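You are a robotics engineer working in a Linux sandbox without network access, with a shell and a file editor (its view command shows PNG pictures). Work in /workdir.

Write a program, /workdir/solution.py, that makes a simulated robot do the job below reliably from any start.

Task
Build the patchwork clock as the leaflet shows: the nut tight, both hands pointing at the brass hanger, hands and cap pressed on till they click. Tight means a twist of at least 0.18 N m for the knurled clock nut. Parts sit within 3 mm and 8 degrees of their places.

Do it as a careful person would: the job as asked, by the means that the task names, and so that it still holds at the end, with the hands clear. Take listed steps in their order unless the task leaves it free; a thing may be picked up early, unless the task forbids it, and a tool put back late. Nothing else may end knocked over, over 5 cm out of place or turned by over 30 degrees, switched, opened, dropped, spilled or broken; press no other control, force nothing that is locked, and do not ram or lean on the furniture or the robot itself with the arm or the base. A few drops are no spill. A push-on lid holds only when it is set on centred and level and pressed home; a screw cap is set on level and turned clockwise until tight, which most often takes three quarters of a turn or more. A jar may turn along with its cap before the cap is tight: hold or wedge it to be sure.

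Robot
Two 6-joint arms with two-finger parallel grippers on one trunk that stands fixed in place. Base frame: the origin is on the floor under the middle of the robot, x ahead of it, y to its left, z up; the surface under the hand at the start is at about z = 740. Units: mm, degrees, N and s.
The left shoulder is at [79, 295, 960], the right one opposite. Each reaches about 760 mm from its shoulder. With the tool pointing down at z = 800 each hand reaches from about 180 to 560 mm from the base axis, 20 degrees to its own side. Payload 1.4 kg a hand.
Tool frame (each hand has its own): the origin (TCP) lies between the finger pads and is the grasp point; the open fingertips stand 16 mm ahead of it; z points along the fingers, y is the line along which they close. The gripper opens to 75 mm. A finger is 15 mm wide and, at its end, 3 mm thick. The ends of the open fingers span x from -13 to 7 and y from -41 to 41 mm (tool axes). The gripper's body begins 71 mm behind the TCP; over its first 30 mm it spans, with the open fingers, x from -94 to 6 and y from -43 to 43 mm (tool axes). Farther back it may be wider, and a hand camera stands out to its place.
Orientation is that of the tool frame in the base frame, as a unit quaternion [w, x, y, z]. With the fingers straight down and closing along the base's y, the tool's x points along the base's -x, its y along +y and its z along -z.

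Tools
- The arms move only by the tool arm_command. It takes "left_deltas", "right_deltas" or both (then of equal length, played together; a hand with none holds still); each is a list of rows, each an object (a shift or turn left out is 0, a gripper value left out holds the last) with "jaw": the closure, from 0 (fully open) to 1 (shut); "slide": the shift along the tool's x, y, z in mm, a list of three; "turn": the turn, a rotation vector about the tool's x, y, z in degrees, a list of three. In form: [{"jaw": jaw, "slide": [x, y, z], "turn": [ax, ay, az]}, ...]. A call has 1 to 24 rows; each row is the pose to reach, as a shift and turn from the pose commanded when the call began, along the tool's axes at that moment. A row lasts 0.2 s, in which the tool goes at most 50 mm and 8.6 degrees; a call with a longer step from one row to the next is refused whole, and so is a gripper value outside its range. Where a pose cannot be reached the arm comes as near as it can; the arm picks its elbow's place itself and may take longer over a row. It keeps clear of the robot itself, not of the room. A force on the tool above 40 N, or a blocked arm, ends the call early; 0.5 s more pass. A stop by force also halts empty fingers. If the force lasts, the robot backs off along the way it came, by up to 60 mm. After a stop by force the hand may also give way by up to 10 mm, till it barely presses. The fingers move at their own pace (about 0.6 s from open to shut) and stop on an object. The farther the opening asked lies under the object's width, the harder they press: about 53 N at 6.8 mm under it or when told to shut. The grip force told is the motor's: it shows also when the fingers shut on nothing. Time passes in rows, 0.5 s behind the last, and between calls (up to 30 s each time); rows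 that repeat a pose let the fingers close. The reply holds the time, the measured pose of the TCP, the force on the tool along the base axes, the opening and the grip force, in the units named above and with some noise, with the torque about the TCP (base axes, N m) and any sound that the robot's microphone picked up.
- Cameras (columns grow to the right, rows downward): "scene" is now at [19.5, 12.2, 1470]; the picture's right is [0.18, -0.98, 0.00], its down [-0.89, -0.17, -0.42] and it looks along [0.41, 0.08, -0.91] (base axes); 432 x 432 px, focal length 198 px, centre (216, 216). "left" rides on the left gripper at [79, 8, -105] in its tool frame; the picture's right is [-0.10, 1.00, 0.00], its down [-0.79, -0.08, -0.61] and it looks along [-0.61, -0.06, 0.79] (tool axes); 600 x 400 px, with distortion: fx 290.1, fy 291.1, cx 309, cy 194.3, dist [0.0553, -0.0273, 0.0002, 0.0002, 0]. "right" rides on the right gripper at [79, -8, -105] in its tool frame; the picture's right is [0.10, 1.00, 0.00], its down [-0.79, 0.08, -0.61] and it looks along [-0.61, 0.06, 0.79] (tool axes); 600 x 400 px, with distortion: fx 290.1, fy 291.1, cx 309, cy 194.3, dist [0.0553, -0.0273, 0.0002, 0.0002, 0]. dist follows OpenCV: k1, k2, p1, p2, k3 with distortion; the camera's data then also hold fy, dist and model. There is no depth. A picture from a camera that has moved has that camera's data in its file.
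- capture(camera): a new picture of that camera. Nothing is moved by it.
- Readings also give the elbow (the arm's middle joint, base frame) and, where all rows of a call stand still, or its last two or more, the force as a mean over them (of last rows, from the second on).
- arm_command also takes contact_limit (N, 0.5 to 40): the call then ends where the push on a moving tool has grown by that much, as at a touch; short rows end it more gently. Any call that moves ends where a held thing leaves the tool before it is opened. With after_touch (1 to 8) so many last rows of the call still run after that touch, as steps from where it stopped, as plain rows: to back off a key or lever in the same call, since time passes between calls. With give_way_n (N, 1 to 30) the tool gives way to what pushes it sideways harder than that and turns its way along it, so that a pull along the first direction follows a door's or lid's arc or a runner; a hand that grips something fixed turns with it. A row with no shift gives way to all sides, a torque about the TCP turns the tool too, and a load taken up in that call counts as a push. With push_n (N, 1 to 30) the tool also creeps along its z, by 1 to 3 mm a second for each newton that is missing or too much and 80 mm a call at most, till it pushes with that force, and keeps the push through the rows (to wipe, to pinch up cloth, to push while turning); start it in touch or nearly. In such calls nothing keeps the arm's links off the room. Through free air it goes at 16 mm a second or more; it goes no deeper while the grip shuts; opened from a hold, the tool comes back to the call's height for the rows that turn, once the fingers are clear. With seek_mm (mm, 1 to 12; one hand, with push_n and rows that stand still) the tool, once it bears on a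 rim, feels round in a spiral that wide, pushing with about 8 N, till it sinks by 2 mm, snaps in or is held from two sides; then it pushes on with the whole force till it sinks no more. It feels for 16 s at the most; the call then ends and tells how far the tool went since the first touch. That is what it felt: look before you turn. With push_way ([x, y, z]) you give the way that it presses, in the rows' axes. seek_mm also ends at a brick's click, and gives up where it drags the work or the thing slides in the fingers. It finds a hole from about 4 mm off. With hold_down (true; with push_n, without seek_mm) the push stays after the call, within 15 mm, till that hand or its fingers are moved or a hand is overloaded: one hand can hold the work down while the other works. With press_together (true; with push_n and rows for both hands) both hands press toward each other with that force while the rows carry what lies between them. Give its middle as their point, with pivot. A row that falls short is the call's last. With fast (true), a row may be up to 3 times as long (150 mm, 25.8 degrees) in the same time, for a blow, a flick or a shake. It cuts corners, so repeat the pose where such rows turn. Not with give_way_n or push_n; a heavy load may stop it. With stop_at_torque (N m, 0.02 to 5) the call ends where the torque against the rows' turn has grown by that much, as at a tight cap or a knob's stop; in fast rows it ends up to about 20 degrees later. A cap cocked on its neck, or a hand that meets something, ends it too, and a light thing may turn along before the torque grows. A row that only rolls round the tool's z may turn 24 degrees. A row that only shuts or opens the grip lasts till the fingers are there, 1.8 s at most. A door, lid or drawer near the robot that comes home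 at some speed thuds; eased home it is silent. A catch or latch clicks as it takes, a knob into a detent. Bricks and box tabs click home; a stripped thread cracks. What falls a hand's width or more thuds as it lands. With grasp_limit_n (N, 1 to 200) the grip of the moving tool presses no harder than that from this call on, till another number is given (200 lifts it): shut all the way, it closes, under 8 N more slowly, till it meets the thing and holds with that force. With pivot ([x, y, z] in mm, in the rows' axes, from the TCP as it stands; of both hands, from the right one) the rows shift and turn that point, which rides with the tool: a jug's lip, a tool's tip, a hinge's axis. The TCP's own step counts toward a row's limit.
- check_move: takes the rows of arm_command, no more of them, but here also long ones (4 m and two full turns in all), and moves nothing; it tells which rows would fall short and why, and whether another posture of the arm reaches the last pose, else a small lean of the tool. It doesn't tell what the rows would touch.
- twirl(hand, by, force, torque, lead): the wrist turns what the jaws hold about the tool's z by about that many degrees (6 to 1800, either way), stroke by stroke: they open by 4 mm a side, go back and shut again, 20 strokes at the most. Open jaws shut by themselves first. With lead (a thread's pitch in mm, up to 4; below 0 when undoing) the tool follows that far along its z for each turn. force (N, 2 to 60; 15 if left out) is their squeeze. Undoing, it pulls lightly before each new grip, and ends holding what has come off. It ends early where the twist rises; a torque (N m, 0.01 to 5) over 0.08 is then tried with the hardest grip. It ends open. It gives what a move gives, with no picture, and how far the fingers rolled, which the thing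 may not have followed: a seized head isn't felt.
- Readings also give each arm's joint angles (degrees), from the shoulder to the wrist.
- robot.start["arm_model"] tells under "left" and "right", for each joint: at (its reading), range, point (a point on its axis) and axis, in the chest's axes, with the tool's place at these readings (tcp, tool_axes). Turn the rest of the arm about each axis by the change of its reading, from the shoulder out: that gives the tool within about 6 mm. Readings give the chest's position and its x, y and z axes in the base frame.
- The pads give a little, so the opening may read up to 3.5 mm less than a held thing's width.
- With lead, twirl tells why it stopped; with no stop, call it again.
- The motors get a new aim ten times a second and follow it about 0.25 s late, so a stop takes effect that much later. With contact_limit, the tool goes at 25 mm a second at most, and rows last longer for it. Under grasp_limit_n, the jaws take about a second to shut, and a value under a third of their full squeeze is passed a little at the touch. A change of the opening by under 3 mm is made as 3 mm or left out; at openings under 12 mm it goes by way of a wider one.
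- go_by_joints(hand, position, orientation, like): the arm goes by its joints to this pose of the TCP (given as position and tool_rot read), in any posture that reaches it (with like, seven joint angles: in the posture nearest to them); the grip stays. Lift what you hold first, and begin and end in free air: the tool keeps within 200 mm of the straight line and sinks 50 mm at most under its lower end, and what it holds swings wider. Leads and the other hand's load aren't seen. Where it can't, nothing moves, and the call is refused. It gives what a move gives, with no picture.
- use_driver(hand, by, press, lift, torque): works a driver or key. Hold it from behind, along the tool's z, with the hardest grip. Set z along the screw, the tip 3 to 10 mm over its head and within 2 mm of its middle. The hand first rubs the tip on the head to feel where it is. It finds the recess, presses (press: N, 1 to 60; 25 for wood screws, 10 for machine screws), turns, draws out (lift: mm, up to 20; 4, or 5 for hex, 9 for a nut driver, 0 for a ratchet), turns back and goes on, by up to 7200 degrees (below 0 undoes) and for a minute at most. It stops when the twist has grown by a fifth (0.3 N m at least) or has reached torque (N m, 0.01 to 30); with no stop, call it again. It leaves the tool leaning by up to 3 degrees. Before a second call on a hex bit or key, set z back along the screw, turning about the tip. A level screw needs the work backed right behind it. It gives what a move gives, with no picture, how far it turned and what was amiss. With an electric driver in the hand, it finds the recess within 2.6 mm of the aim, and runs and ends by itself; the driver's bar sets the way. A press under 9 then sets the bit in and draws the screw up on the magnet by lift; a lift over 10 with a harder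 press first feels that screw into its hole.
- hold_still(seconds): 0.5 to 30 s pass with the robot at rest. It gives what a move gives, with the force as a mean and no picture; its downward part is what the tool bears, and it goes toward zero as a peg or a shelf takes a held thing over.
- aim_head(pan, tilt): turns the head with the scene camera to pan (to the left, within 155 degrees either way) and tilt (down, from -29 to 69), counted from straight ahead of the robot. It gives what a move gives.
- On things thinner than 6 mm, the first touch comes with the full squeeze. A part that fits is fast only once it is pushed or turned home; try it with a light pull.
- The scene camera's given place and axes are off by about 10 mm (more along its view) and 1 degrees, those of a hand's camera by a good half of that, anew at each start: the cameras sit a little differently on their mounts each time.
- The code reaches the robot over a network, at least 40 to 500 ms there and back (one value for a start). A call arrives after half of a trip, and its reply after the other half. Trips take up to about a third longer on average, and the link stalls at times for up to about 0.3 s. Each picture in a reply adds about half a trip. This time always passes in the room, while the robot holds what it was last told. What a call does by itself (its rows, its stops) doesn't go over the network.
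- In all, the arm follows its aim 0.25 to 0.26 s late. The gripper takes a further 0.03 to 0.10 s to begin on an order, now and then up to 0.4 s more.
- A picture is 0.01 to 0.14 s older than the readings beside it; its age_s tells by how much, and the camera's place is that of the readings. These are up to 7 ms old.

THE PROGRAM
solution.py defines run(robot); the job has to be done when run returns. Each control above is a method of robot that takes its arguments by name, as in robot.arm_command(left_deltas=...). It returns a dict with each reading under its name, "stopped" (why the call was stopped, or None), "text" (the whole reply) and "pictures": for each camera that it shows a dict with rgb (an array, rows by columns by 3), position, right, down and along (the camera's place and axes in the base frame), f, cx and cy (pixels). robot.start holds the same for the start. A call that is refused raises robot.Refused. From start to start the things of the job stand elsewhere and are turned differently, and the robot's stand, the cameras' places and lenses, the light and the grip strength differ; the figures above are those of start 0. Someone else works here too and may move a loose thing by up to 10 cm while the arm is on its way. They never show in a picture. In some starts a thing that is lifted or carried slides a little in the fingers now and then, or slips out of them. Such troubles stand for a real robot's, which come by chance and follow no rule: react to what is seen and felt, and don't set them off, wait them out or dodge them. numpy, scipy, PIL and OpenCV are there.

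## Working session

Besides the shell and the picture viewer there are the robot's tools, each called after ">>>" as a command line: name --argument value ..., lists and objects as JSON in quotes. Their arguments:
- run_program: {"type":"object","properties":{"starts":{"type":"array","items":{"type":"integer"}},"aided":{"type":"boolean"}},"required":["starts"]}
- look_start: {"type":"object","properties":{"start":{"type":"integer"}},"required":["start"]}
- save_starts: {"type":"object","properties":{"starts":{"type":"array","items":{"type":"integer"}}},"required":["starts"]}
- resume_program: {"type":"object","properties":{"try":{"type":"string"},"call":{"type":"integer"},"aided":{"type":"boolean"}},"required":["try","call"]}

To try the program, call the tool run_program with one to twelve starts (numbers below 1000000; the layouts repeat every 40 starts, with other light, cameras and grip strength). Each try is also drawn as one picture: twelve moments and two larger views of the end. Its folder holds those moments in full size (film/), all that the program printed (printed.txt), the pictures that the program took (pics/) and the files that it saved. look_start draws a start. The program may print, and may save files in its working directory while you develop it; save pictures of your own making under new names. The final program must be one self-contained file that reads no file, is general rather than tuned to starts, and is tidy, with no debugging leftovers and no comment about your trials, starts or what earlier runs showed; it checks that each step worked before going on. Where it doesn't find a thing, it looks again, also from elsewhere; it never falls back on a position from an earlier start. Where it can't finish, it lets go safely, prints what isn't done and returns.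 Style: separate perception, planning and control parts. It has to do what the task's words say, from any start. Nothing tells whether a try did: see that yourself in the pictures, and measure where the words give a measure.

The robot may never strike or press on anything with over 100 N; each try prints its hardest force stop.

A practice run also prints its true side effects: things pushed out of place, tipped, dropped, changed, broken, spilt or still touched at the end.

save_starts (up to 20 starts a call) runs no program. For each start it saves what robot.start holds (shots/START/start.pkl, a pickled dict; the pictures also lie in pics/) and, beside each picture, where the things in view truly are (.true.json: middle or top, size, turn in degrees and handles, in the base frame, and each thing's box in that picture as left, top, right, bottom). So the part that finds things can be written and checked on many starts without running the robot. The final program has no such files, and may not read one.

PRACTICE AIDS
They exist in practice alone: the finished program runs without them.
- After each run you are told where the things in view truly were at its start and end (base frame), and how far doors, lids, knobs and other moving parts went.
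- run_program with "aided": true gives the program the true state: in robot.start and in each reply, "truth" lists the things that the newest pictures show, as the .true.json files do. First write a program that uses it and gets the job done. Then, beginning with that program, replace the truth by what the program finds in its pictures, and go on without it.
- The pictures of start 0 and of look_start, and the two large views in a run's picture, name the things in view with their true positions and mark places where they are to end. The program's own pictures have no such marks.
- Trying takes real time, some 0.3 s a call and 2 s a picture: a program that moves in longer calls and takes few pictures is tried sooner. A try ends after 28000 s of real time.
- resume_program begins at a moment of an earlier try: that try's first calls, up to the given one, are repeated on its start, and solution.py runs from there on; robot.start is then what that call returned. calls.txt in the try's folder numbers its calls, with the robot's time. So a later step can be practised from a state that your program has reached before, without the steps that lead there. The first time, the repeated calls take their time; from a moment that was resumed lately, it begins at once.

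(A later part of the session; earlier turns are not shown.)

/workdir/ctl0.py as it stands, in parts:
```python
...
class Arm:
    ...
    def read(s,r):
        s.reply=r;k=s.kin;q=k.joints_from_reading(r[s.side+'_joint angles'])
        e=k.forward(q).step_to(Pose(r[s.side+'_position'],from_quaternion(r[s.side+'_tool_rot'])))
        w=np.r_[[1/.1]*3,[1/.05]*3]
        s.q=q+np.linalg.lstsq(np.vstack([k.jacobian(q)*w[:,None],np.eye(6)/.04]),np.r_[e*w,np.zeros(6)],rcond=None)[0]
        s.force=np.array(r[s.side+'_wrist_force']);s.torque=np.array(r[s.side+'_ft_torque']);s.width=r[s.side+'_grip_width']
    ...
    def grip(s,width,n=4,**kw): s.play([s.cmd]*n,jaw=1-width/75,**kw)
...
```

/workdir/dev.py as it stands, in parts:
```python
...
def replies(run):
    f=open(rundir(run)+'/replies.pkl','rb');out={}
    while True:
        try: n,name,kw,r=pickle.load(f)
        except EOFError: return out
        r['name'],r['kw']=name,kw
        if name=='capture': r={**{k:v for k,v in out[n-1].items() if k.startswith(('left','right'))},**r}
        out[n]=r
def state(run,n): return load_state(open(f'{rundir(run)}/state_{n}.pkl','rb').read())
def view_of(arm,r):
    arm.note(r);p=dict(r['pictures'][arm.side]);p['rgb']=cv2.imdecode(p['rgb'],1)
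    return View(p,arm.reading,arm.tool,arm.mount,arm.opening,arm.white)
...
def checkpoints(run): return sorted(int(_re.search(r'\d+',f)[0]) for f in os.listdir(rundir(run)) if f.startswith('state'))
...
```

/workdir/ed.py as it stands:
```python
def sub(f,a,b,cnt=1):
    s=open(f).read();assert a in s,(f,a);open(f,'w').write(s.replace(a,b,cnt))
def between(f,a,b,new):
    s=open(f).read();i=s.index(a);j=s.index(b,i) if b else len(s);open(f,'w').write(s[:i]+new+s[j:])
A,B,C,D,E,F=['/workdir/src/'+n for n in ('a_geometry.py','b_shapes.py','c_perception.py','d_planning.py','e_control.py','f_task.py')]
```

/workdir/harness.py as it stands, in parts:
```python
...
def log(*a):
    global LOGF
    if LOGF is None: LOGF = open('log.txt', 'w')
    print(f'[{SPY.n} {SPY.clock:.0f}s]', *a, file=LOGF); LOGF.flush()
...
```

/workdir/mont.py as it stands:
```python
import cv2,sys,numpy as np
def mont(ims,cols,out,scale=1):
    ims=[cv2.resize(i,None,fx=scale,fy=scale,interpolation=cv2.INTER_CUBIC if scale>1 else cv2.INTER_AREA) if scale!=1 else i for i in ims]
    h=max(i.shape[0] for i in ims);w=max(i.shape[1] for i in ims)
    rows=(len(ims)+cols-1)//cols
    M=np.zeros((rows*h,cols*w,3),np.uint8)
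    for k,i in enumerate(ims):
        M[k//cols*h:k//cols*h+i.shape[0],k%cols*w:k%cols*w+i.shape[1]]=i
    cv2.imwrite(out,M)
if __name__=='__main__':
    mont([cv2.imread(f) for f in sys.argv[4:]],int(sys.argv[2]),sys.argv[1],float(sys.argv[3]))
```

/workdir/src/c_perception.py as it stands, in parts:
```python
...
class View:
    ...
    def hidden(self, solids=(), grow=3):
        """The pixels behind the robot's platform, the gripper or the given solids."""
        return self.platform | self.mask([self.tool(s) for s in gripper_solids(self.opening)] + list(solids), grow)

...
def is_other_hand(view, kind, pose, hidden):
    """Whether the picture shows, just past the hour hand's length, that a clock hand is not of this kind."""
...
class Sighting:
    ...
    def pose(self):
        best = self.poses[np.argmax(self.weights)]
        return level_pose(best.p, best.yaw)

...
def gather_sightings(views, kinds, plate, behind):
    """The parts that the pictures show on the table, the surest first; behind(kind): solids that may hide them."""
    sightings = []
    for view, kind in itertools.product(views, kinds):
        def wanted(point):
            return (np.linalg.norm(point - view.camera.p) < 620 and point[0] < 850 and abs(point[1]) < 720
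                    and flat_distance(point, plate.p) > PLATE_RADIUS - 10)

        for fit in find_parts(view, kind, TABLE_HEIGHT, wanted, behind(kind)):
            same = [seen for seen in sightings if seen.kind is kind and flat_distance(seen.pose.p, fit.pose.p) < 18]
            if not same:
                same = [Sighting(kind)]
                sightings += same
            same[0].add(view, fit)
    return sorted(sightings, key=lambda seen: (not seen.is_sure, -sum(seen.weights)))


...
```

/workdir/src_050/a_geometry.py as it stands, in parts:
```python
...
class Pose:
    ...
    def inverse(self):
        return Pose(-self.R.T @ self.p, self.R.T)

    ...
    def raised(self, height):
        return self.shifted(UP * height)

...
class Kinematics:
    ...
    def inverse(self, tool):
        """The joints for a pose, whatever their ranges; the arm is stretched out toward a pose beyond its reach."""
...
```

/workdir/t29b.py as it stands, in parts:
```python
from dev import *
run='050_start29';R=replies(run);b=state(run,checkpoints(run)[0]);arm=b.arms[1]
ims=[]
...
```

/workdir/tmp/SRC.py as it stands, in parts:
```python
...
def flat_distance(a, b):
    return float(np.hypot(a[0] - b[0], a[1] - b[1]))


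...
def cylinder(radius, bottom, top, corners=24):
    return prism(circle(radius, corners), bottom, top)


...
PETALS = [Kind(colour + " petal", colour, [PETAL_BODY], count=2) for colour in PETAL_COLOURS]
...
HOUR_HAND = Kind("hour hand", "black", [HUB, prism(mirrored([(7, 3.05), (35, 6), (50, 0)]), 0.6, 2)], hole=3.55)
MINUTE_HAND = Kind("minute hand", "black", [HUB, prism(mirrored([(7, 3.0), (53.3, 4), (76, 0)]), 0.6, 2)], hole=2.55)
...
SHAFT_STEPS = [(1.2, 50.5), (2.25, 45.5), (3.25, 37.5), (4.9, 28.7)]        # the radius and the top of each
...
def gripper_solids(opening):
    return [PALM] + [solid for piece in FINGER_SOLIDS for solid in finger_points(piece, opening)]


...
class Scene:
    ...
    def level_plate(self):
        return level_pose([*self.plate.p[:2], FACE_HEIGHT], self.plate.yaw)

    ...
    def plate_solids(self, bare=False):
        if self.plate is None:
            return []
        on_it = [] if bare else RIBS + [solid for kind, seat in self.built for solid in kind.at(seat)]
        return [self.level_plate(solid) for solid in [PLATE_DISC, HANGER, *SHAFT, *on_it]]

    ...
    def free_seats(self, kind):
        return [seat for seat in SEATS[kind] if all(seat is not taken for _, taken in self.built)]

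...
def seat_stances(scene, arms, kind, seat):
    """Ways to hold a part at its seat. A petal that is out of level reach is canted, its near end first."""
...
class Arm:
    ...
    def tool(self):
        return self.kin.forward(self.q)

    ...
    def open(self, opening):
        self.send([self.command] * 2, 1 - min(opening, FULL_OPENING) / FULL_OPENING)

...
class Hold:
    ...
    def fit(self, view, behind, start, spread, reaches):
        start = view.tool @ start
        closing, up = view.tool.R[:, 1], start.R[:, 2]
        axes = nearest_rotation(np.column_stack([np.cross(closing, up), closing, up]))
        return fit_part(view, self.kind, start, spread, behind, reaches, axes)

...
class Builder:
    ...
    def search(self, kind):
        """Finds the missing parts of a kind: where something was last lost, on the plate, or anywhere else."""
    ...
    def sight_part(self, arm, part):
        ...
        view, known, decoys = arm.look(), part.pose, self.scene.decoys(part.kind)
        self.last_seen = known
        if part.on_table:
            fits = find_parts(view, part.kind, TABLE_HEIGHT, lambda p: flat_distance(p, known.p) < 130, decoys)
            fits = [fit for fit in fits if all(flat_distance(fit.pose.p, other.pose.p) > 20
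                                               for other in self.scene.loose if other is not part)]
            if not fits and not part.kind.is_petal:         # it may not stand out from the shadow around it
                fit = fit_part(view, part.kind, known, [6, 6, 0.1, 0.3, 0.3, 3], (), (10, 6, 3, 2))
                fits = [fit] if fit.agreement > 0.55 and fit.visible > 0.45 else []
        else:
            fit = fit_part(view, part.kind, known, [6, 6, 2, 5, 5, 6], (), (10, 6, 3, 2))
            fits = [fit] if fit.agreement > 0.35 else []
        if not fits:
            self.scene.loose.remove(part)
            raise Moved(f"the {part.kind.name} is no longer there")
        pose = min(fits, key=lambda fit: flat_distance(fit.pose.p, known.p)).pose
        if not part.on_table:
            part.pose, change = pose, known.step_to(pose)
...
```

```bash
cd /workdir && python - <<'EOF'
from ed import *
sub(C,'''    return sorted(sightings, key=lambda seen: (not seen.is_sure, -sum(seen.weights)))
''','''    hands = [seen for seen in sightings if seen.kind.is_hand]
    mistaken = [seen for seen, other in itertools.permutations(hands, 2)
                if flat_distance(seen.pose.p, other.pose.p) < 18 and sum(seen.weights) < sum(other.weights)]
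    return sorted((seen for seen in sightings if seen not in mistaken), key=lambda s: (not s.is_sure, -sum(s.weights)))
''')
sub(F,'''                fits = [fit] if fit.agreement > 0.55 and fit.visible > 0.45 else []
''','''                mistaken = is_other_hand(view, part.kind, fit.pose, view.hidden())
                fits = [fit] if fit.agreement > 0.55 and fit.visible > 0.45 and not mistaken else []
''')
EOF
cat > t29c.py <<'EOF'
from dev import *
run='050_start29';R=replies(run);b=state(run,checkpoints(run)[0]);sc=b.scene
print(checkpoints(run)[:3],[(p.kind.name,p.pose.p) for p in sc.loose if p.kind.is_hand])
caps=[(n,r) for n,r in R.items() if r['name']=='capture' and n<=104]
print(len(caps))
for cnt in (33,len(caps)):
    views=[view_of(b.arms[list(r['pictures'])[0]=='right'],r) for n,r in caps[:cnt]]
    for s in gather_sightings(views,[HOUR_HAND,MINUTE_HAND],sc.level_plate,lambda k:sc.plate_solids())[:5]: print(cnt,s.kind.name,s.pose.p,round(s.pose.yaw),round(sum(s.weights),2),len(s.weights),s.is_sure)
EOF
python t29c.py; W=200 ./lg 050_start26 "." 514 680 | grep -v "fit plate\|step J\|line miss" | head -150
```

```text
[299, 312, 324] [('minute hand', array([ 301.78, -416.35,  740.  ]))]
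42
33 minute hand [ 301.78 -416.35  740.  ] 104 2.21 5 True
33 hour hand [ 194.02 -289.81  740.  ] -78 1.63 4 True
33 hour hand [808.26   4.44 740.  ] -14 0.11 1 False
33 hour hand [815.2  71.9 740. ] 7 0.1 1 False
33 hour hand [662.17 -65.18 740.  ] 5 0.09 1 False
42 minute hand [ 301.78 -416.35  740.  ] 104 3.34 8 True
42 hour hand [ 194.25 -289.2   740.  ] -78 3.1 7 True
42 hour hand [ 656.34 -108.65  740.  ] -51 0.33 3 False
42 hour hand [667.44 -29.68 740.  ] -6 0.17 2 False
42 hour hand [808.26   4.44 740.  ] -14 0.11 1 False
[514 1125s] plate [ 0.71 -0.32 1.52 -0.05 -0.21 0.02]
[514 1125s] fit purple petal ag 0.97 n 65 vis 0.61 [ 0.02 -0.78 -0.32] [ 0.99 -0.5 0. ]
[514 1125s] fit purple petal ag 0.97 n 66 vis 0.61 [-0.02 -0.3 0.1 ] [ 0.02 -0.08 -0.08]
[514 1125s] SEATED purple petal True 1 
[514 1125s] CHECKPOINT 514 plan pink petal
[514 1125s] PLAN (pink petal, right, lean, 20, exact, True, cramp 0, from, [ 388.18, -161.94, 740. ], to, [330.6 , -3.73, 763.5 ], seat, q, [ 20., 31., 30., 13., 11., -32.], [ 44., 39., 8., 39., 20., 
[516 1132s] travel miss left [-0.2 0.22 1.52 0.01 -0.41 0.16]
[516 1132s] PICK
[517 1133s] in step right
[518 1139s] travel miss right [-1.79 -1.93 -1.88 -0.2 0.45 0.03]
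[519 1139s] sight [-0.59 3.33 -0.47 0. 0. -0.12]
[521 1142s] fit pink petal ag 0.82 n 103 vis 1.00 [-0.33 0.39 -0.64] [-0.29 0.04 -0.15]
[524 1148s] poised in 2 [0.17 0.26] gap -0.7
[525 1151s] squeeze 58.1
[526 1151s] fit pink petal ag 0.73 n 79 vis 0.82 [-0.05 -0.41 0.45] [-0.6 0.16 -0.47]
[526 1151s] hold [ 0.04 0.95 -1.06] rv[ 0.92 -0.24 0.57] ag 0.73 w 58.1
[528 1156s] FIT_PETAL
[528 1156s] CHECKPOINT 528 fit_petal
[529 1161s] travel miss right [-0.43 -0.04 -0.74 -0.01 0.01 -0.03]
[530 1161s] plate [-4.73 3.47 -1.01 -1.03 0.44 0.02]
[530 1161s] fit pink petal ag 0.84 n 91 vis 0.82 [-0.11 0.09 0. ] [ 0.13 0.34 -0.82]
[530 1161s] hold [ 0.15 0.86 -1.07] rv[ 0.79 -0.57 1.39] ag 0.84 w 58.1
[530 1161s] on seat [ 4.01 5.54 22.7 ] rv[-0.52 1.23 -0.87] TRUE [ 3.3 5.2 23. ] 1 tilt 1
[532 1166s] sink left 4.10 [5.2 0.38 5.45] rv[-0.01 -0.07 0.25]
[532 1166s] FEEL pink petal mouth z 5.4 depth 5.4
[533 1169s] wiggle moved [ 0.12 -0.35 -0.44] F [-1.7 -1.1 8.7]
[534 1169s] plate [ 0.46 -0.69 -0.91 0.08 -0.01 -0.23]
[534 1169s] fit pink petal ag 0.84 n 52 vis 0.47 [-0.07 0.31 0.45] [0.11 0.58 0.07]
[534 1169s] hold [ 0.13 0.64 -1.52] rv[ 0.8 -0.82 0.51] ag 0.84 w 58.1
[534 1169s] on seat [5.34 0.37 6.42] rv[0.16 0.09 1.36] TRUE [ 4.7 -0.3 6. ] 2 tilt 2
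[534 1169s] corrected 0.00
[534 1169s] STROKE from [-4.39 -3.07 1.02] to [1.7 1.06] handy [-0.74 0.67]
[535 1172s] drag pull 1.2 moved [-0.24 0.02 -0.06 -1.57 -0.21 0.03]
[536 1175s] wiggle moved [-2.5 -1.83 -3.39] F [-2.9 -2.4 5.4]
[537 1175s] plate [ 0.51 -0.59 0.24 0. -0. 0.02]
[537 1175s] fit pink petal ag 0.88 n 49 vis 0.42 [-0.07 -0.02 0.04] [-0.18 0.34 -0.6 ]
[537 1175s] hold [ 0.2 0.67 -1.56] rv[ 0.99 -1.16 1.11] ag 0.88 w 58.1
[537 1175s] on seat [0.41 0.32 3.13] rv[0.15 1.31 0.63] TRUE [0.2 0.1 3. ] 2 tilt 1
[537 1175s] STROKE from [-0.18 -0.52 -2.36] to [-0.21 1.99] handy [-0.73 0.68]
[538 1178s] drag pull 1.6 moved [ 0.26 -0.11 0.09 -0.21 0.19 0.1 ]
[539 1182s] wiggle moved [ 0.34 -1.42 -0.79] F [0.8 0.1 8.1]
[540 1182s] plate [-1.18 0.72 -0.15 0.02 0.04 0.2 ]
[540 1182s] fit pink petal ag 0.85 n 47 vis 0.42 [-0.03 -0.09 0.04] [ 0.06 0.3 -0.67]
[540 1182s] hold [ 0.16 0.73 -1.56] rv[ 0.75 -1.12 1.18] ag 0.85 w 58.1
[540 1182s] on seat [0.28 0.15 2.95] rv[0.46 1.34 0.58] TRUE [0.2 0.1 3. ] 2 tilt 1
[540 1182s] STROKE from [-0.14 -0.3 -2.54] to [-0.48 1.94] handy [-0.73 0.68]
[541 1185s] drag pull 1.9 moved [ 0.22 -0.12 0. -0.12 -0.02 0.12]
[542 1188s] wiggle moved [ 0.86 -1.72 -0.87] F [-2. -2.1 8.2]
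[543 1188s] plate [ 0.37 -0.14 -0.08 0.05 0.05 -0.11]
[543 1188s] fit pink petal ag 0.84 n 46 vis 0.42 [-0.12 -0.04 0.04] [ 0.01 0.36 -0.65]
[543 1188s] hold [ 0.25 0.68 -1.56] rv[ 0.8 -1.18 1.16] ag 0.84 w 58.1
[543 1188s] on seat [0.15 0.29 2.96] rv[0.71 1.49 0.74] TRUE [0.2 0.1 3. ] 2 tilt 2
[543 1188s] STROKE from [ 0.04 -0.36 -2.54] to [-0.75 1.85] handy [-0.73 0.68]
[544 1191s] drag pull 2.3 moved [ 0.19 -0.12 0.01 -0.09 0.18 -0.01]
[545 1194s] wiggle moved [ 0.78 -1.68 -0.59] F [-2.6 -1.9 7.6]
[546 1194s] plate [-0.12 0.21 0.18 -0.04 -0.06 0.01]
[546 1194s] fit pink petal ag 0.82 n 45 vis 0.42 [-0.01 -0.09 0.04] [ 0.09 0.3 -0.62]
[546 1194s] hold [ 0.14 0.73 -1.56] rv[ 0.72 -1.12 1.13] ag 0.82 w 58.1
[546 1194s] on seat [0.26 0.26 2.98] rv[0.82 1.43 0.82] TRUE [0.2 0.1 3. ] 2 tilt 2
[546 1194s] STROKE from [-0.06 -0.4 -2.51] to [-0.48 1.94] handy [-0.73 0.68]
[547 1197s] drag pull 2.6 moved [ 0.16 -0.15 0.05 -0.16 0.12 0.1 ]
[548 1200s] wiggle moved [ 0.59 -1.64 -0.94] F [-2.5 -2.6 7.3]
[549 1200s] plate [ 0. -0.06 -0.13 -0.03 0.01 -0.02]
[549 1200s] fit pink petal ag 0.80 n 44 vis 0.42 [-0.08 -0.1 0.04] [ 0.17 0.3 -0.62]
[549 1200s] hold [ 0.21 0.73 -1.55] rv[ 0.64 -1.11 1.13] ag 0.80 w 58.1
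[549 1200s] on seat [0.12 0.22 3.02] rv[1.04 1.48 0.85] TRUE [0.2 0.1 3. ] 2 tilt 2
[549 1200s] FELT False [ 0.03 -0.3 -2.47] TRUE [0.2 0.1 3. ] 2 tilt 2
[552 1205s] plate [ 0.76 0.21 1.93 0.19 -0.15 -0.04]
[552 1205s] fit pink petal ag 0.80 n 86 vis 0.81 [-0.55 0.12 -0.01] [-0.37 0.08 -0.28]
[552 1205s] hold [ 0.68 0.53 -1.51] rv[ 1.17 -0.9 0.79] ag 0.80 w 58.1
[552 1205s] on seat [ 2.49 1.06 12.77] rv[0.6 0.58 1.12] TRUE [ 3. 0.8 13. ] 2 tilt 2
[554 1210s] sink left 3.61 [3.82 0.45 4.96] rv[ 0.34 -0.37 0.14]
[554 1210s] FEEL pink petal mouth z 5.4 depth 5.4
[555 1213s] wiggle moved [-0. 0.02 -0.45] F [-1.8 -0.2 8.6]
[556 1213s] plate [ 0.02 -1.13 -1.96 -0.15 0.13 -0.07]
[556 1213s] fit pink petal ag 0.93 n 57 vis 0.46 [-0.06 -0.04 0.04] [-0.08 0.39 -0.55]
[556 1213s] hold [ 0.19 0.68 -1.56] rv[ 0.88 -1.21 1.06] ag 0.93 w 58.1
[556 1213s] on seat [ 3.77 -0.61 6.36] rv[ 0.64 0.17 -0.07] TRUE [ 3.3 -0.6 6. ] 1 tilt 2
[556 1213s] corrected 0.00
[556 1213s] STROKE from [-3.57 -1.36 0.95] to [1.7 1.06] handy [-0.74 0.68]
[557 1216s] drag pull 2.6 moved [-0.38 -0.02 -0.05 -1.99 -0.43 0.06]
[558 1219s] wiggle moved [-1.39 -0.34 -0.47] F [-0.8 -0.8 8.7]
[559 1219s] plate [ 0.58 -0.09 0.01 0. -0.06 -0.04]
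[559 1219s] fit pink petal ag 0.74 n 42 vis 0.43 [-0.07 -0.44 -0.1 ] [ 0.26 -0.13 -0.17]
[559 1219s] fit pink petal ag 0.65 n 51 vis 0.64 [ 0.81 0.32 -2.79] [10.04 -1.98 -1.24]
[559 1219s] fit pink petal ag 0.79 n 46 vis 0.45 [-0.11 -4.18 2.88] [ 6.37 0.55 -4.08]
[559 1219s] fit pink petal ag 0.29 n 19 vis 0.50 [-0.33 -2.21 0.46] [-17.32 -0.9 -12.89]
[559 1219s] fit pink petal ag 0.81 n 46 vis 0.44 [ 0.02 -1.93 2.75] [-1.1 -0.57 0.98]
[559 1219s] fit pink petal ag 0.77 n 44 vis 0.44 [-0. -1.43 -0.87] [-0.86 -0.13 0.27]
[559 1219s] fit pink petal ag 0.84 n 48 vis 0.44 [ 0.18 -1.76 -4.82] [ 0.96 -1.11 0.98]
[559 1219s] hold [ 0.26 1.12 -1.47] rv[ 0.63 -1.07 1.23] ag 0.84 w 58.1
[559 1219s] on seat [-4.9 -0.15 6.34] rv[ 0.86 1.79 -0.59] TRUE [-5.6 0.1 6. ] 1 tilt 2
[559 1219s] STROKE from [4.15 2.61 0.82] to [-1.96 -0.42] handy [-0.73 0.68]
[560 1222s] drag pull 2.2 moved [ 0.29 -0.05 0.02 1.98 -0.01 -0.03]
[561 1225s] wiggle moved [ 3.02 2.72 -2.97] F [-1.9 -1.4 5.4]
[562 1225s] plate [-1.32 0.35 0.07 -0.12 0.07 0.16]
[562 1225s] fit pink petal ag 0.84 n 47 vis 0.42 [ 0.05 -0.09 0.05] [-0.16 0.2 -0.56]
[562 1225s] hold [ 0.14 0.78 -1.61] rv[ 1.05 -1.41 1.62] ag 0.84 w 58.1
[562 1225s] on seat [-0.25 0.52 3.34] rv[ 0.66 1.06 -0.89] TRUE [-0.6 0.6 3. ] 1 tilt 2
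[562 1225s] STROKE from [ 0.45 -0.27 -2.13] to [-1.23 1.58] handy [-0.73 0.68]
[563 1228s] drag pull 2.5 moved [ 0.23 -0.05 -0.02 -0.14 0.31 -0.04]
[564 1231s] wiggle moved [ 1.22 -1.82 -0.98] F [-4.6 -3. 7.3]
[565 1231s] plate [-0.08 0.65 -0.07 0.09 -0.03 0.16]
[565 1231s] fit pink petal ag 0.84 n 47 vis 0.42 [ 0.05 -0.04 0.06] [-0.29 0.22 -0.51]
[565 1231s] hold [ 0.14 0.73 -1.61] rv[ 1.17 -1.43 1.57] ag 0.84 w 58.1
[565 1231s] on seat [-0.36 0.45 2.98] rv[ 0.68 1.13 -0.78] TRUE [-1.2 -0.3 3. ] 1 tilt 2
[565 1231s] STROKE from [ 0.51 -0.17 -2.49] to [-1.23 1.58] handy [-0.73 0.68]
[566 1234s] drag pull 2.6 moved [ 0.3 -0.09 0.03 -0.03 0. 0.18]
[567 1237s] wiggle moved [ 1.4 -1.35 -0.65] F [-3.8 -2.3 8.1]
[568 1237s] plate [-0.08 0.12 -0.12 0.06 0. -0.12]
[568 1237s] fit pink petal ag 0.82 n 45 vis 0.42 [ 0.01 -0.11 0.05] [-0.04 0.3 -0.66]
[568 1237s] hold [ 0.18 0.8 -1.61] rv[ 0.93 -1.51 1.72] ag 0.82 w 58.1
[568 1237s] on seat [-0.37 0.43 2.92] rv[ 1.24 1.22 -0.87] TRUE [-1.2 -0.3 3. ] 1 tilt 2
[568 1237s] STROKE from [ 0.51 -0.14 -2.56] to [-1.23 1.58] handy [-0.73 0.68]
[569 1240s] drag pull 2.6 moved [ 0.24 -0.05 -0.03 0.01 0.01 0.1 ]
[570 1243s] wiggle moved [ 1.01 -1.16 -0.49] F [-1.6 -1.9 7.8]
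[571 1243s] plate [-0.07 0.19 -0.01 -0.03 0.01 0.04]
[571 1243s] fit pink petal ag 0.84 n 47 vis 0.42 [ 0.08 -0.1 0.06] [-0.17 0.28 -0.58]
[571 1243s] hold [ 0.11 0.79 -1.62] rv[ 1.06 -1.49 1.64] ag 0.84 w 58.1
[571 1243s] on seat [-0.3 0.44 2.86] rv[ 1.37 1.25 -0.8 ] TRUE [-0.6 0.6 3. ] 1 tilt 2
[571 1243s] FELT False [ 0.46 -0.19 -2.62] TRUE [-0.6 0.6 3. ] 1 tilt 2
[574 1248s] plate [ 0.13 0.34 1.93 0.2 -0.18 0.23]
[574 1248s] fit pink petal ag 0.86 n 93 vis 0.81 [-0.3 0.23 0.07] [-0.84 0.02 -0.22]
[574 1248s] hold [ 0.49 0.48 -1.62] rv[ 1.73 -1.24 1.27] ag 0.86 w 58.1
[574 1248s] on seat [ 1.19 0.88 12.97] rv[ 0.82 0.23 -0.57] TRUE [ 0.6 -0.2 13. ] -0 tilt 3
[576 1252s] sink left 9.70 [-1.84 -0.07 11.16] rv[0.03 0.79 0.06]
[576 1252s] FEEL pink petal mouth z 5.4 depth 5.4
[577 1255s] wiggle moved [-0.73 0.43 -0.11] F [-0.7 -0.6 7.3]
[578 1255s] plate [ 0.31 -0.86 -1.72 -0.23 0.08 -0.18]
[578 1255s] fit pink petal ag 0.88 n 95 vis 0.81 [-0.18 0.2 0.03] [-1.1 0.02 -0.45]
[578 1255s] hold [ 0.37 0.52 -1.58] rv[ 1.99 -1.24 1.5 ] ag 0.88 w 58.1
[578 1255s] on seat [-1.43 -1.52 12.58] rv[-0.29 0.95 0.08] TRUE [-2.4 -3.1 12. ] 1 tilt 2
[578 1255s] FELT False [0.48 2.03 7.11] TRUE [-2.4 -3.1 12. ] 1 tilt 2
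[581 1260s] plate [ 0.46 0.14 1.6 0.16 -0.02 -0. ]
[581 1260s] fit pink petal ag 0.87 n 95 vis 0.82 [-0.24 0.43 0.08] [ 0.06 -0.31 -0.82]
[581 1260s] hold [ 0.42 0.26 -1.64] rv[ 0.84 -0.9 1.87] ag 0.87 w 58.1
[581 1260s] on seat [-0.4 -1.04 24.34] rv[ 0.94 0.22 -0.32] TRUE [-1. -2.8 24. ] 1 tilt 2
[583 1265s] sink left 3.89 [3.78 0.14 5.27] rv[ 0.45 -0.01 -0.06]
[583 1265s] FEEL pink petal mouth z 5.4 depth 5.4
[584 1268s] wiggle moved [ 0.04 -0.15 -0.39] F [-1.9 -0.7 8.1]
[585 1268s] plate [ 0.33 -0.77 -1.65 -0.11 0.12 -0.16]
[585 1268s] fit pink petal ag 0.92 n 57 vis 0.47 [-0.05 -0.02 0.04] [-0.55 -0.02 -0.13]
[585 1268s] hold [ 0.25 0.72 -1.59] rv[ 1.44 -1.2 1.18] ag 0.92 w 58.1
[585 1268s] on seat [ 3.92 -0.82 6.34] rv[-0.09 0.44 0.8 ] TRUE [ 3.2 -1.8 6. ] 2 tilt 1
[585 1268s] corrected 0.00
[585 1268s] STROKE from [-3.78 -1.3 0.92] to [1.34 1.49] handy [-0.74 0.68]
[586 1271s] drag pull 2.6 moved [-0.39 -0.03 -0.05 -1.84 -0.35 -0.01]
[587 1274s] wiggle moved [-1.32 -0.55 -0.33] F [-2.3 -1.7 7.4]
[588 1274s] plate [ 0.57 -0.3 0.15 -0.02 -0.08 -0.02]
[588 1274s] fit pink petal ag 0.81 n 46 vis 0.43 [ 0.25 -0.29 -0.02] [ 0.3 0.12 -0.36]
```

```bash
cd /workdir && W=200 ./lg 050_start26 "on seat|FELT|PLAN|TROUBLE|hold |SEATED|RELEASE|squeeze" 588 725 | head -90; grep -h "FELT True" runs/04[2-6]*/log.txt runs/050*/log.txt | wc -l
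```

```text
[588 1274s] hold [-0.01 1.01 -1.58] rv[ 1.15 -1.3 1.54] ag 0.83 w 58.1
[588 1274s] on seat [-3.82 -0.2 6.47] rv[0.07 2.17 0.15] TRUE [-4.4 -0.7 6. ] 1 tilt 1
[591 1280s] hold [ 0.11 0.86 -1.64] rv[ 1.4 -1.38 1.33] ag 0.86 w 58.1
[591 1280s] on seat [-0.27 0. 3.56] rv[-0.03 1.34 0.44] TRUE [-0.6 0.6 3. ] 2 tilt 1
[594 1287s] hold [ 0.12 0.88 -1.64] rv[ 1.47 -1.36 1.27] ag 0.84 w 58.1
[594 1287s] on seat [-0.28 0.02 3.53] rv[-0.02 1.32 0.55] TRUE [-0.6 0.6 3. ] 2 tilt 1
[597 1293s] hold [ 0.08 0.83 -1.64] rv[ 1.56 -1.38 1.36] ag 0.86 w 58.1
[597 1293s] on seat [-0.25 0.1 3.56] rv[-0.03 1.33 0.48] TRUE [-0.6 0.6 3. ] 2 tilt 1
[600 1298s] hold [ 0.22 0.87 -1.63] rv[ 1.22 -1.36 1.39] ag 0.86 w 58.1
[600 1298s] on seat [-0.38 0.06 3.54] rv[0.49 1.36 0.54] TRUE [-0.6 0.6 3. ] 2 tilt 1
[600 1298s] FELT False [ 0.38 0.11 -1.95] TRUE [-0.6 0.6 3. ] 2 tilt 1
[602 1303s] TROUBLE in fit_petal the pink petal does not go onto its rib
[608 1317s] RELEASE
[621 1350s] SEATED red petal True 3 
[621 1350s] SEATED red petal True 3 
[621 1350s] SEATED yellow petal True 3 
[621 1350s] SEATED yellow petal True 3 
[621 1350s] SEATED green petal True 3 
[621 1350s] SEATED green petal True 3 
[621 1350s] SEATED blue petal True 3 
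[621 1350s] SEATED blue petal True 3 
[621 1350s] SEATED purple petal True 3 
[621 1350s] SEATED purple petal True 3 
[629 1373s] PLAN (pink petal, right, lean, 35, exact, True, cramp 0, from, [ 384.15, -163.99, 740. ], to, [326.91, -3.98, 763.5 ], seat, q, [ 15., 26., 45., -7., 23., -36.], [ 38., 38., 12., 36., 35.,
[638 1394s] squeeze 58.1
[639 1394s] hold [-0.02 1.55 0.26] rv[ 1.78 -0.39 0.05] ag 0.77 w 58.1
[643 1404s] hold [ 0.3 1. -0. ] rv[ 1.58 -0.28 1.65] ag 0.81 w 58.1
[643 1404s] on seat [ 6.47 4.6 23.2 ] rv[-0.23 0.34 -2.03] TRUE [ 6.9 4.1 23. ] -0 tilt 2
[647 1413s] hold [-0.08 2.3 0.09] rv[ 0.97 -0.71 -0.85] ag 0.78 w 58.1
[647 1413s] on seat [ 5.56 -1.52 5.69] rv[0.62 0.31 2.34] TRUE [ 5.1 -0.7 6. ] 2 tilt 2
[650 1419s] hold [-0.14 2.46 0.07] rv[ 1.01 -0.83 1.03] ag 0.77 w 58.1
[650 1419s] on seat [ 0.18 -1.49 3.62] rv[0.71 1.5 0.31] TRUE [-0.8 -0.5 4. ] 2 tilt 2
[652 1425s] FELT True [ 0.1 -2.18 -6.11] TRUE [ 0.2 -0. 0. ] 0 tilt 0
[652 1425s] RELEASE
[657 1432s] SEATED pink petal True 1 
[657 1432s] PLAN (pink petal, left, lean, 30, exact, True, cramp 0, from, [513.51, 469.94, 740. ], to, [419.25, 53.6 , 763.5 ], seat, q, [ 23., 45., 7., 12., -12., 23.], [-32., 34., 21., 9., -13., 23.
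[673 1468s] squeeze 58.1
[674 1468s] hold [ 0.02 -1.03 1.4 ] rv[ 1.39 -0.42 0.2 ] ag 0.82 w 58.1
[679 1481s] hold [ 0.1 -0.56 1.62] rv[ 1.6 -0.8 0.95] ag 0.74 w 58.1
[679 1481s] on seat [ 7. 2.98 21.99] rv[-0.74 1.06 -0.78] TRUE [ 6.8 4.7 24. ] -0 tilt 2
[683 1489s] hold [0.43 0.1 1.76] rv[ 2.16 -0.35 -0.76] ag 0.76 w 58.1
[683 1489s] on seat [5.98 0.29 4.75] rv[-0.29 -0.48 1.82] TRUE [6.5 2.5 6. ] 1 tilt 3
[686 1496s] hold [ 0.86 -0.92 1.17] rv[ 2.12 -0.14 -0.36] ag 0.70 w 58.1
[686 1496s] on seat [3.2 0.34 5.39] rv[ 0.01 -0.97 1.11] TRUE [3.8 1.9 6. ] 1 tilt 3
[689 1502s] hold [ 0.72 -0.74 1.19] rv[ 1.72 -0.04 -1.02] ag 0.76 w 58.1
[689 1502s] on seat [-0.94 -0.37 0.85] rv[ 1.04 -0.85 1.07] TRUE [-0.9 0.2 1. ] -0 tilt 3
[689 1502s] FELT True [-0.66 -0.73 -4.5 ] TRUE [-0.9 0.2 1. ] -0 tilt 3
[689 1502s] RELEASE
[694 1511s] SEATED pink petal True 1 
[705 1535s] SEATED red petal True 3 
[705 1535s] SEATED red petal True 3 
[705 1535s] SEATED yellow petal True 3 
[705 1535s] SEATED yellow petal True 3 
[705 1535s] SEATED green petal True 3 
[705 1535s] SEATED green petal True 3 
[705 1535s] SEATED blue petal True 3 
[705 1535s] SEATED blue petal True 3 
[705 1535s] SEATED purple petal True 3 
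[705 1535s] SEATED purple petal True 3 
[705 1535s] SEATED pink petal True 3 
[705 1535s] SEATED pink petal True 3 
[713 1561s] squeeze 8.9
[725 1588s] SEATED red petal True 3 
[725 1588s] SEATED red petal True 3 
[725 1588s] SEATED yellow petal True 3 
[725 1588s] SEATED yellow petal True 3 
[725 1588s] SEATED green petal True 3 
[725 1588s] SEATED green petal True 3 
[725 1588s] SEATED blue petal True 3 
[725 1588s] SEATED blue petal True 3 
[725 1588s] SEATED purple petal True 3 
[725 1588s] SEATED purple petal True 3 
[725 1588s] SEATED pink petal True 3 
[725 1588s] SEATED pink petal True 3 
[725 1588s] PLAN (medallion, left, lean, 5, exact, True, cramp 0, from, [455.33, 222.6 , 740. ], to, [354.44, 39.1 , 775.5 ], seat, q, [-15., 45., 5., 39., -5., 75.], [-42., 42., 1., 43., -1., 6.] 0.5
440
```

```bash
cd /workdir && cat > tlow.py <<'EOF'
import glob,re,numpy as np
rows=[]
for f in sorted(glob.glob('runs/04[0-9]*/log.txt')+glob.glob('runs/050*/log.txt')+glob.glob('runs/03[6-9]*/log.txt')):
    L=open(f).read().splitlines();cur=None
    for l in L:
        if 'PLAN (' in l: plan=re.sub(r"np.float64|np.int64|'","",l)
        if l.endswith('FIT_PETAL'): cur=dict(f=f[5:-8],n=int(l[1:].split()[0]),plan=plan,hold=[],seat=[],felt=[])
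        if cur is None: continue
        m=re.search(r'hold \[([^\]]*)\] rv\[([^\]]*)\]',l)
        if m: cur['hold'].append([float(x) for x in (m[1]+' '+m[2]).split()])
        m=re.search(r'on seat \[([^\]]*)\].*TRUE \[([^\]]*)\]',l)
        if m: cur['seat'].append([float(x) for x in m[2].split()])
        m=re.search(r'FELT (\w+) \[([^\]]*)\](?: TRUE \[([^\]]*)\])?',l)
        if m: cur['felt'].append((m[1],m[2],m[3]))
        if 'RELEASE' in l or 'TROUBLE' in l:
            cur['end']=int(l[1:].split()[0]);cur['ok']='RELEASE' in l;rows.append(cur);cur=None
for r in rows:
    if 'pink' in r['plan'] and r['hold']:
        h=np.median(r['hold'],axis=0);stall=sum(abs(s[0])<1.3 and 2<=s[2]<=4 for s in r['seat'])
        print(r['f'],r['n'],re.search(r'(left|right), lean, (\d+)',r['plan']).groups(),'y %.1f z %.1f'%(h[1],h[2]),'calls',r['end']-r['n'],'stalls',stall,r['ok'],r['felt'][-1][2] if r['felt'] else '')
EOF
python tlow.py | sort -k9,9n | awk '{print}' | head -120
```

```text
036_start0 699 ('left', '20') y 0.5 z 0.7 calls 17 stalls 0 True 
036_start0 734 ('left', '20') y 1.4 z 0.2 calls 14 stalls 0 True 
036_start1 617 ('left', '20') y 0.6 z -0.2 calls 11 stalls 0 True 
036_start1 668 ('right', '20') y 0.7 z -0.7 calls 15 stalls 3 True 
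036_start10 686 ('right', '20') y -0.6 z -0.1 calls 51 stalls 0 True 
036_start10 789 ('left', '20') y 0.9 z 1.2 calls 33 stalls 0 True 
036_start12 753 ('left', '20') y 0.0 z -1.4 calls 19 stalls 1 True 
036_start12 820 ('left', '20') y -0.2 z 0.0 calls 15 stalls 1 True 
036_start3 555 ('left', '20') y 0.8 z -1.0 calls 14 stalls 2 True 
036_start3 617 ('left', '20') y 0.0 z 0.5 calls 12 stalls 0 True 
036_start4 1087 ('left', '30') y 1.5 z 2.1 calls 53 stalls 0 False 
036_start4 1185 ('left', '15') y -1.0 z 2.1 calls 19 stalls 0 True 
036_start4 1227 ('right', '30') y 2.1 z 0.1 calls 53 stalls 0 False 
036_start4 1351 ('left', '20') y 0.2 z -1.5 calls 17 stalls 2 True 
036_start4 991 ('left', '30') y 2.0 z 0.3 calls 52 stalls 0 False 
036_start5 493 ('left', '35') y 1.2 z 0.6 calls 53 stalls 0 False 
036_start5 586 ('right', '35') y 1.6 z -0.7 calls 53 stalls 0 False 
036_start5 707 ('right', '30') y 1.5 z -2.3 calls 14 stalls 0 True 
036_start5 745 ('left', '35') y 0.9 z 0.3 calls 53 stalls 0 False 
036_start5 862 ('left', '20') y 0.7 z 1.7 calls 52 stalls 0 False 
036_start5 951 ('left', '20') y 1.7 z 0.7 calls 11 stalls 0 True 
036_start6 480 ('left', '35') y 1.8 z 0.8 calls 12 stalls 1 True 
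036_start6 540 ('left', '20') y -0.1 z -0.8 calls 10 stalls 1 True 
036_start8 634 ('left', '20') y 1.4 z 0.8 calls 53 stalls 0 False 
036_start8 758 ('left', '20') y -1.2 z -0.1 calls 14 stalls 0 True 
036_start8 791 ('left', '20') y 1.5 z 0.9 calls 53 stalls 0 False 
036_start8 942 ('left', '35') y 1.8 z -1.3 calls 9 stalls 1 True 
036_start9 514 ('right', '25') y 1.2 z -1.3 calls 13 stalls 0 True 
036_start9 573 ('left', '20') y -0.2 z 0.6 calls 52 stalls 0 False 
036_start9 665 ('left', '35') y 0.4 z 0.6 calls 28 stalls 1 True 
037_start1 442 ('left', '20') y 0.7 z -0.3 calls 12 stalls 1 True -1.1  0.9  2. 
037_start1 496 ('right', '20') y 0.1 z 0.9 calls 10 stalls 1 True 0.3 1.1 2. 
037_start10 554 ('right', '20') y -1.9 z -1.4 calls 13 stalls 1 True -0.7 -0.5  2. 
037_start10 609 ('left', '20') y 1.5 z 0.9 calls 20 stalls 1 True -0.2  0.4  2. 
037_start11 603 ('left', '25') y -0.0 z -1.4 calls 13 stalls 0 True  1.1 -0.4  1. 
037_start11 634 ('left', '35') y 2.1 z -0.9 calls 9 stalls 0 True -0.2  0.3  1. 
037_start12 611 ('left', '20') y -1.2 z -0.4 calls 10 stalls 0 True -1.1  0.1  1. 
037_start12 667 ('left', '20') y 1.6 z -1.3 calls 90 stalls 0 False  1.9 -0.4  6. 
037_start12 881 ('left', '20') y 1.6 z -0.8 calls 21 stalls 0 True -0.3 -0.4  1. 
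037_start2 465 ('left', '15') y -1.0 z -0.8 calls 19 stalls 0 True  0.4 -0.9  1. 
037_start2 534 ('left', '20') y -0.6 z -0.8 calls 39 stalls 1 True -0.5 -0.4  2. 
037_start3 548 ('left', '20') y 0.6 z -1.2 calls 19 stalls 0 True -0.1  1.5  0. 
037_start3 621 ('left', '20') y -0.9 z 0.4 calls 12 stalls 0 True -0.  -0.3  0. 
037_start4 548 ('left', '30') y 1.9 z -0.6 calls 13 stalls 0 True -0.9  0.2  1. 
037_start4 582 ('right', '30') y 1.6 z 0.1 calls 12 stalls 0 True  1.1 -0.4  0. 
037_start5 557 ('right', '35') y 1.3 z -0.7 calls 12 stalls 0 True 1.1 0.4 0. 
037_start5 589 ('left', '35') y 1.8 z 1.6 calls 12 stalls 0 True -0.8  0.2  0. 
037_start7 710 ('right', '20') y 0.8 z -0.6 calls 16 stalls 0 True -0.3 -0.8  1. 
037_start7 770 ('left', '20') y 1.6 z 0.1 calls 15 stalls 1 True -0.9  0.2  2. 
037_start8 555 ('right', '30') y -1.0 z 0.7 calls 44 stalls 1 True -0.9  0.2  2. 
037_start8 643 ('left', '20') y 0.3 z 0.2 calls 20 stalls 0 True -0.4 -0.9  1. 
037_start9 493 ('right', '35') y 2.7 z -1.3 calls 11 stalls 0 True  0.4 -1.5  0. 
037_start9 550 ('left', '20') y 0.6 z 0.5 calls 12 stalls 0 True -0.9  0.2  1. 
038_start0 574 ('left', '20') y -1.1 z -0.6 calls 12 stalls 0 True -0.5  0.7  1. 
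038_start0 603 ('left', '20') y 0.6 z 0.6 calls 13 stalls 0 True -0.8  0.2  1. 
038_start13 556 ('left', '20') y 1.3 z -1.3 calls 26 stalls 1 True -0.8  0.1  2. 
038_start13 631 ('left', '20') y -0.7 z 0.8 calls 13 stalls 1 True 0.3 0.6 2. 
038_start15 932 ('left', '20') y 0.4 z -0.2 calls 9 stalls 1 True -0.4 -0.9  2. 
038_start15 985 ('left', '20') y -0.0 z -0.4 calls 13 stalls 1 True -0.1 -0.4  3. 
038_start16 496 ('left', '35') y -2.3 z -0.1 calls 16 stalls 2 True -0.2  0.2  2. 
038_start16 529 ('left', '35') y 1.9 z -0.5 calls 10 stalls 0 True -0.3  0.3  1. 
038_start19 826 ('left', '20') y 0.3 z -0.5 calls 19 stalls 1 True -0.2  0.4  3. 
038_start19 892 ('left', '20') y -0.2 z 1.3 calls 13 stalls 0 True  0.1 -0.2  1. 
038_start2 690 ('left', '15') y 0.3 z 0.8 calls 16 stalls 0 True -0.5 -0.4  1. 
038_start2 748 ('right', '20') y 0.0 z -0.4 calls 19 stalls 1 True -0.   0.5  2. 
038_start4 602 ('left', '30') y -0.1 z 0.7 calls 15 stalls 1 True -0.  -0.3  2. 
038_start4 640 ('right', '30') y -1.8 z 1.4 calls 16 stalls 0 True 0.2 0.1 1. 
038_start5 514 ('right', '35') y 1.6 z -2.1 calls 23 stalls 0 True 0.3 1.  1. 
038_start5 561 ('left', '35') y 2.4 z 0.2 calls 12 stalls 0 True -1.4  0.2  0. 
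038_start6 454 ('right', '20') y 0.9 z -0.8 calls 19 stalls 0 True -0.7 -0.5  1. 
038_start6 516 ('left', '20') y 0.0 z 0.5 calls 13 stalls 1 True -1.   0.9  2. 
041_start1 480 ('left', '20') y 0.8 z -1.3 calls 12 stalls 0 True -0.9  0.2  0. 
041_start1 532 ('right', '20') y 1.6 z 0.2 calls 15 stalls 0 True  0.2 -0.   0. 
041_start10 577 ('right', '20') y -1.6 z -1.2 calls 16 stalls 1 True -0.6  0.6  2. 
041_start10 637 ('left', '20') y -0.1 z -0.0 calls 13 stalls 1 True -0.  -0.3  3. 
041_start12 491 ('left', '20') y -0.2 z 2.0 calls 23 stalls 0 True  0.1 -0.3  0. 
041_start12 560 ('left', '20') y 2.1 z -1.6 calls 19 stalls 0 True -0.1 -0.3  1. 
041_start13 548 ('left', '20') y -0.1 z -0.4 calls 10 stalls 0 True  0.1 -0.6  0. 
041_start13 601 ('left', '20') y -0.0 z -0.3 calls 22 stalls 1 True  0.2 -0.2  3. 
041_start14 687 ('right', '25') y -0.0 z -1.8 calls 9 stalls 1 True -0.   0.4  2. 
041_start14 739 ('left', '20') y 0.4 z 0.1 calls 13 stalls 1 True -0.   0.5  2. 
041_start15 862 ('left', '20') y 0.2 z 0.2 calls 9 stalls 1 True -0.4  0.   2. 
041_start15 919 ('left', '20') y 0.7 z -0.6 calls 13 stalls 1 True -1.1 -1.   3. 
041_start17 629 ('left', '20') y -0.6 z 0.4 calls 13 stalls 0 True -0.8  0.9  1. 
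041_start17 659 ('left', '20') y 0.2 z 0.4 calls 19 stalls 0 True -0.6  0.5  1. 
041_start18 508 ('left', '30') y 1.8 z -0.4 calls 13 stalls 1 True -0.8 -0.5  2. 
041_start18 561 ('right', '20') y 0.5 z -0.6 calls 16 stalls 0 True -0.8 -0.5  1. 
041_start19 503 ('left', '30') y -0.6 z -0.7 calls 16 stalls 0 True  0.3 -0.3  1. 
041_start19 567 ('left', '20') y -0.6 z 0.5 calls 13 stalls 0 True -0.3  1.   1. 
041_start3 635 ('left', '20') y 0.6 z 0.2 calls 9 stalls 0 True 0.7 0.8 1. 
041_start3 688 ('left', '20') y -1.5 z -0.1 calls 15 stalls 0 True -0.9  0.2  0. 
041_start5 567 ('right', '35') y 2.2 z -0.1 calls 13 stalls 0 True -0. -0.  0.
041_start5 602 ('left', '35') y 2.2 z -0.4 calls 9 stalls 0 True -0.8  0.2  0. 
041_start9 495 ('right', '35') y 11.9 z 4.8 calls 91 stalls 0 False  0.1  8.4 12. 
041_start9 632 ('right', '20') y 1.9 z -0.5 calls 18 stalls 0 True -0.8 -0.5  1. 
041_start9 689 ('left', '20') y 0.0 z 0.9 calls 12 stalls 1 True -0.2  0.3  2. 
042_start40 506 ('left', '20') y -1.9 z -0.0 calls 12 stalls 0 True 0.2 0.1 0. 
042_start40 538 ('left', '20') y 0.4 z -1.1 calls 75 stalls 0 False  3.1 -1.   6. 
042_start40 833 ('left', '20') y 1.2 z 0.2 calls 26 stalls 0 True -0.  -0.3  1. 
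042_start42 613 ('left', '15') y -1.2 z -0.1 calls 16 stalls 0 True -0.   0.4  0. 
042_start42 675 ('left', '20') y 1.9 z 1.1 calls 16 stalls 0 True -0.5 -0.4  1. 
042_start43 591 ('left', '20') y 1.9 z 0.5 calls 17 stalls 0 True 0.8 0.7 1. 
042_start43 652 ('left', '20') y -0.3 z 0.2 calls 21 stalls 0 True -0.4  1.   1. 
042_start44 471 ('left', '25') y -0.1 z -0.4 calls 15 stalls 1 True -0.2  0.3  2. 
042_start44 505 ('right', '30') y -1.0 z 0.7 calls 13 stalls 0 True -0.8 -0.5  1. 
042_start45 504 ('right', '35') y 1.4 z -0.2 calls 19 stalls 0 True  0.5 -0.4  0. 
042_start45 545 ('left', '35') y 1.2 z 0.0 calls 13 stalls 0 True -0.8  0.2  1. 
042_start46 586 ('left', '35') y 2.3 z -1.3 calls 12 stalls 0 True -1.5  0.   0. 
042_start46 653 ('left', '20') y -1.5 z -1.1 calls 12 stalls 0 True -0.2  0.4  0. 
042_start47 650 ('right', '35') y 1.6 z -1.4 calls 10 stalls 0 True 0.2 0.1 0. 
042_start47 711 ('left', '20') y -0.1 z -0.3 calls 12 stalls 1 True -0.  -0.3  3. 
042_start48 488 ('right', '30') y 0.9 z -0.4 calls 13 stalls 0 True -0.1  0.3  1. 
042_start48 541 ('left', '20') y -1.6 z 0.1 calls 16 stalls 0 True -0.8  0.6  1. 
042_start51 539 ('left', '20') y 0.6 z 0.2 calls 22 stalls 1 True -0.7 -0.5  2. 
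042_start51 578 ('left', '35') y 2.2 z -1.4 calls 12 stalls 0 True -0.2  0.4  1. 
042_start54 530 ('right', '30') y -0.9 z 2.6 calls 9 stalls 0 True -0.1 -0.3  0. 
042_start54 583 ('left', '20') y -0.4 z 1.2 calls 20 stalls 0 True  0.1 -0.3  1. 
042_start56 506 ('left', '35') y -2.0 z -1.4 calls 19 stalls 1 True  0.2 -0.   3. 
042_start56 543 ('left', '35') y 2.6 z -1.1 calls 35 stalls 0 True -0.7 -1.2  1. 
042_start57 731 ('left', '20') y -1.0 z 0.0 calls 13 stalls 1 True  0.5 -0.4  2. 
```

```bash
cd /workdir && cat > tclr.py <<'EOF'
from dev import *
b=state('050_start26',514);sc=b.scene;kind=PETALS[-1]
shaft=np.vstack([cylinder(r,z,z,12) for r,top in SHAFT_STEPS for z in np.arange(0,top+.1,1.5)])
from scipy.spatial import ConvexHull
for seat in sc.free_seats(kind):
    for s in seat_stances(sc,b.arms,kind,seat)[:6]:
        out=[]
        for extra,up in ((0,0),(6,0),(10,3),(14,3)):
            P=(s.tool.raised(up)).inverse()(sc.level_plate(shaft));d=99
            for solid in gripper_solids(s.grip.span+extra):
                H=ConvexHull(solid).equations;d=min(d,(P@H[:,:3].T+H[:,3]).max(1).min())
            out.append(round(d,1))
        print(s.arm.side,s.grip.lean,round(s.cost,1),round(s.cramp),out)
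EOF
python tclr.py; cat t26c.py | head -40; grep -n "def raised" -A3 src/a_geometry.py; grep -n "def shifted" -A3 src/a_geometry.py
```

```text
left 20 0.1 0 [np.float64(7.6), np.float64(4.9), np.float64(4.5), np.float64(2.7)]
right 20 0.8 0 [np.float64(7.6), np.float64(4.9), np.float64(4.5), np.float64(2.7)]
left 15 1.1 0 [np.float64(7.0), np.float64(4.3), np.float64(3.9), np.float64(2.1)]
left 25 1.1 0 [np.float64(8.3), np.float64(5.6), np.float64(5.1), np.float64(3.3)]
right 15 1.7 0 [np.float64(7.0), np.float64(4.3), np.float64(3.9), np.float64(2.1)]
right 25 1.8 0 [np.float64(8.3), np.float64(5.6), np.float64(5.1), np.float64(3.3)]
left 20 0.2 0 [np.float64(7.6), np.float64(4.9), np.float64(4.5), np.float64(2.7)]
left 15 1.2 0 [np.float64(7.0), np.float64(4.3), np.float64(3.9), np.float64(2.1)]
left 25 1.2 0 [np.float64(8.3), np.float64(5.6), np.float64(5.1), np.float64(3.3)]
right 20 1.5 0 [np.float64(7.6), np.float64(4.9), np.float64(4.5), np.float64(2.7)]
right 25 1.8 0 [np.float64(8.3), np.float64(5.6), np.float64(5.1), np.float64(3.3)]
left 30 2.2 0 [np.float64(9.0), np.float64(6.3), np.float64(5.8), np.float64(4.0)]
from t26b import *
ims=[]
for n in (606,615,617,620,701,704,706,708,710,730,732,734,739,741,743,775,777,780,782,784,787,790,792,796,810,812):
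    v=clean_view(n);fit=refit_plate(v,sc.level_plate,[(k,s) for k,s in sc.built if n>640 or k is not pink]);P=fit.pose
    out=[]
    for dx in (0,):
        st=P@seat@Pose([dx,0,RIB_HEIGHT]);scr=sc.screens(P,pink,st,v.camera.p)
        for beh,spread in (((),[6,6,2,5,5,6]),(scr,[6,6,2,5,5,6]),(scr,[5,5,.5,1,1,1])):
            f=fit_part(v,pink,st,spread,beh,(10,6,3,2));r=(P@seat).inverse()@f.pose
            out.append(f'{r.p.round(1)} t{r.tilt:2.0f} a{f.agreement:.2f} v{f.visible:.2f}')
    st=P@seat
    print(n,'%.2f'%fit.agreement,*out,shows_in_pose(v,pink,st,sc.screens(P,pink,st,v.camera.p)),sep=' | ')
92:    def raised(self, height):
93-        return self.shifted(UP * height)
94-
95-    def nudged(self, step):
89:    def shifted(self, offset):
90-        return Pose(self.p + offset, self.R)
91-
92-    def raised(self, height):
```

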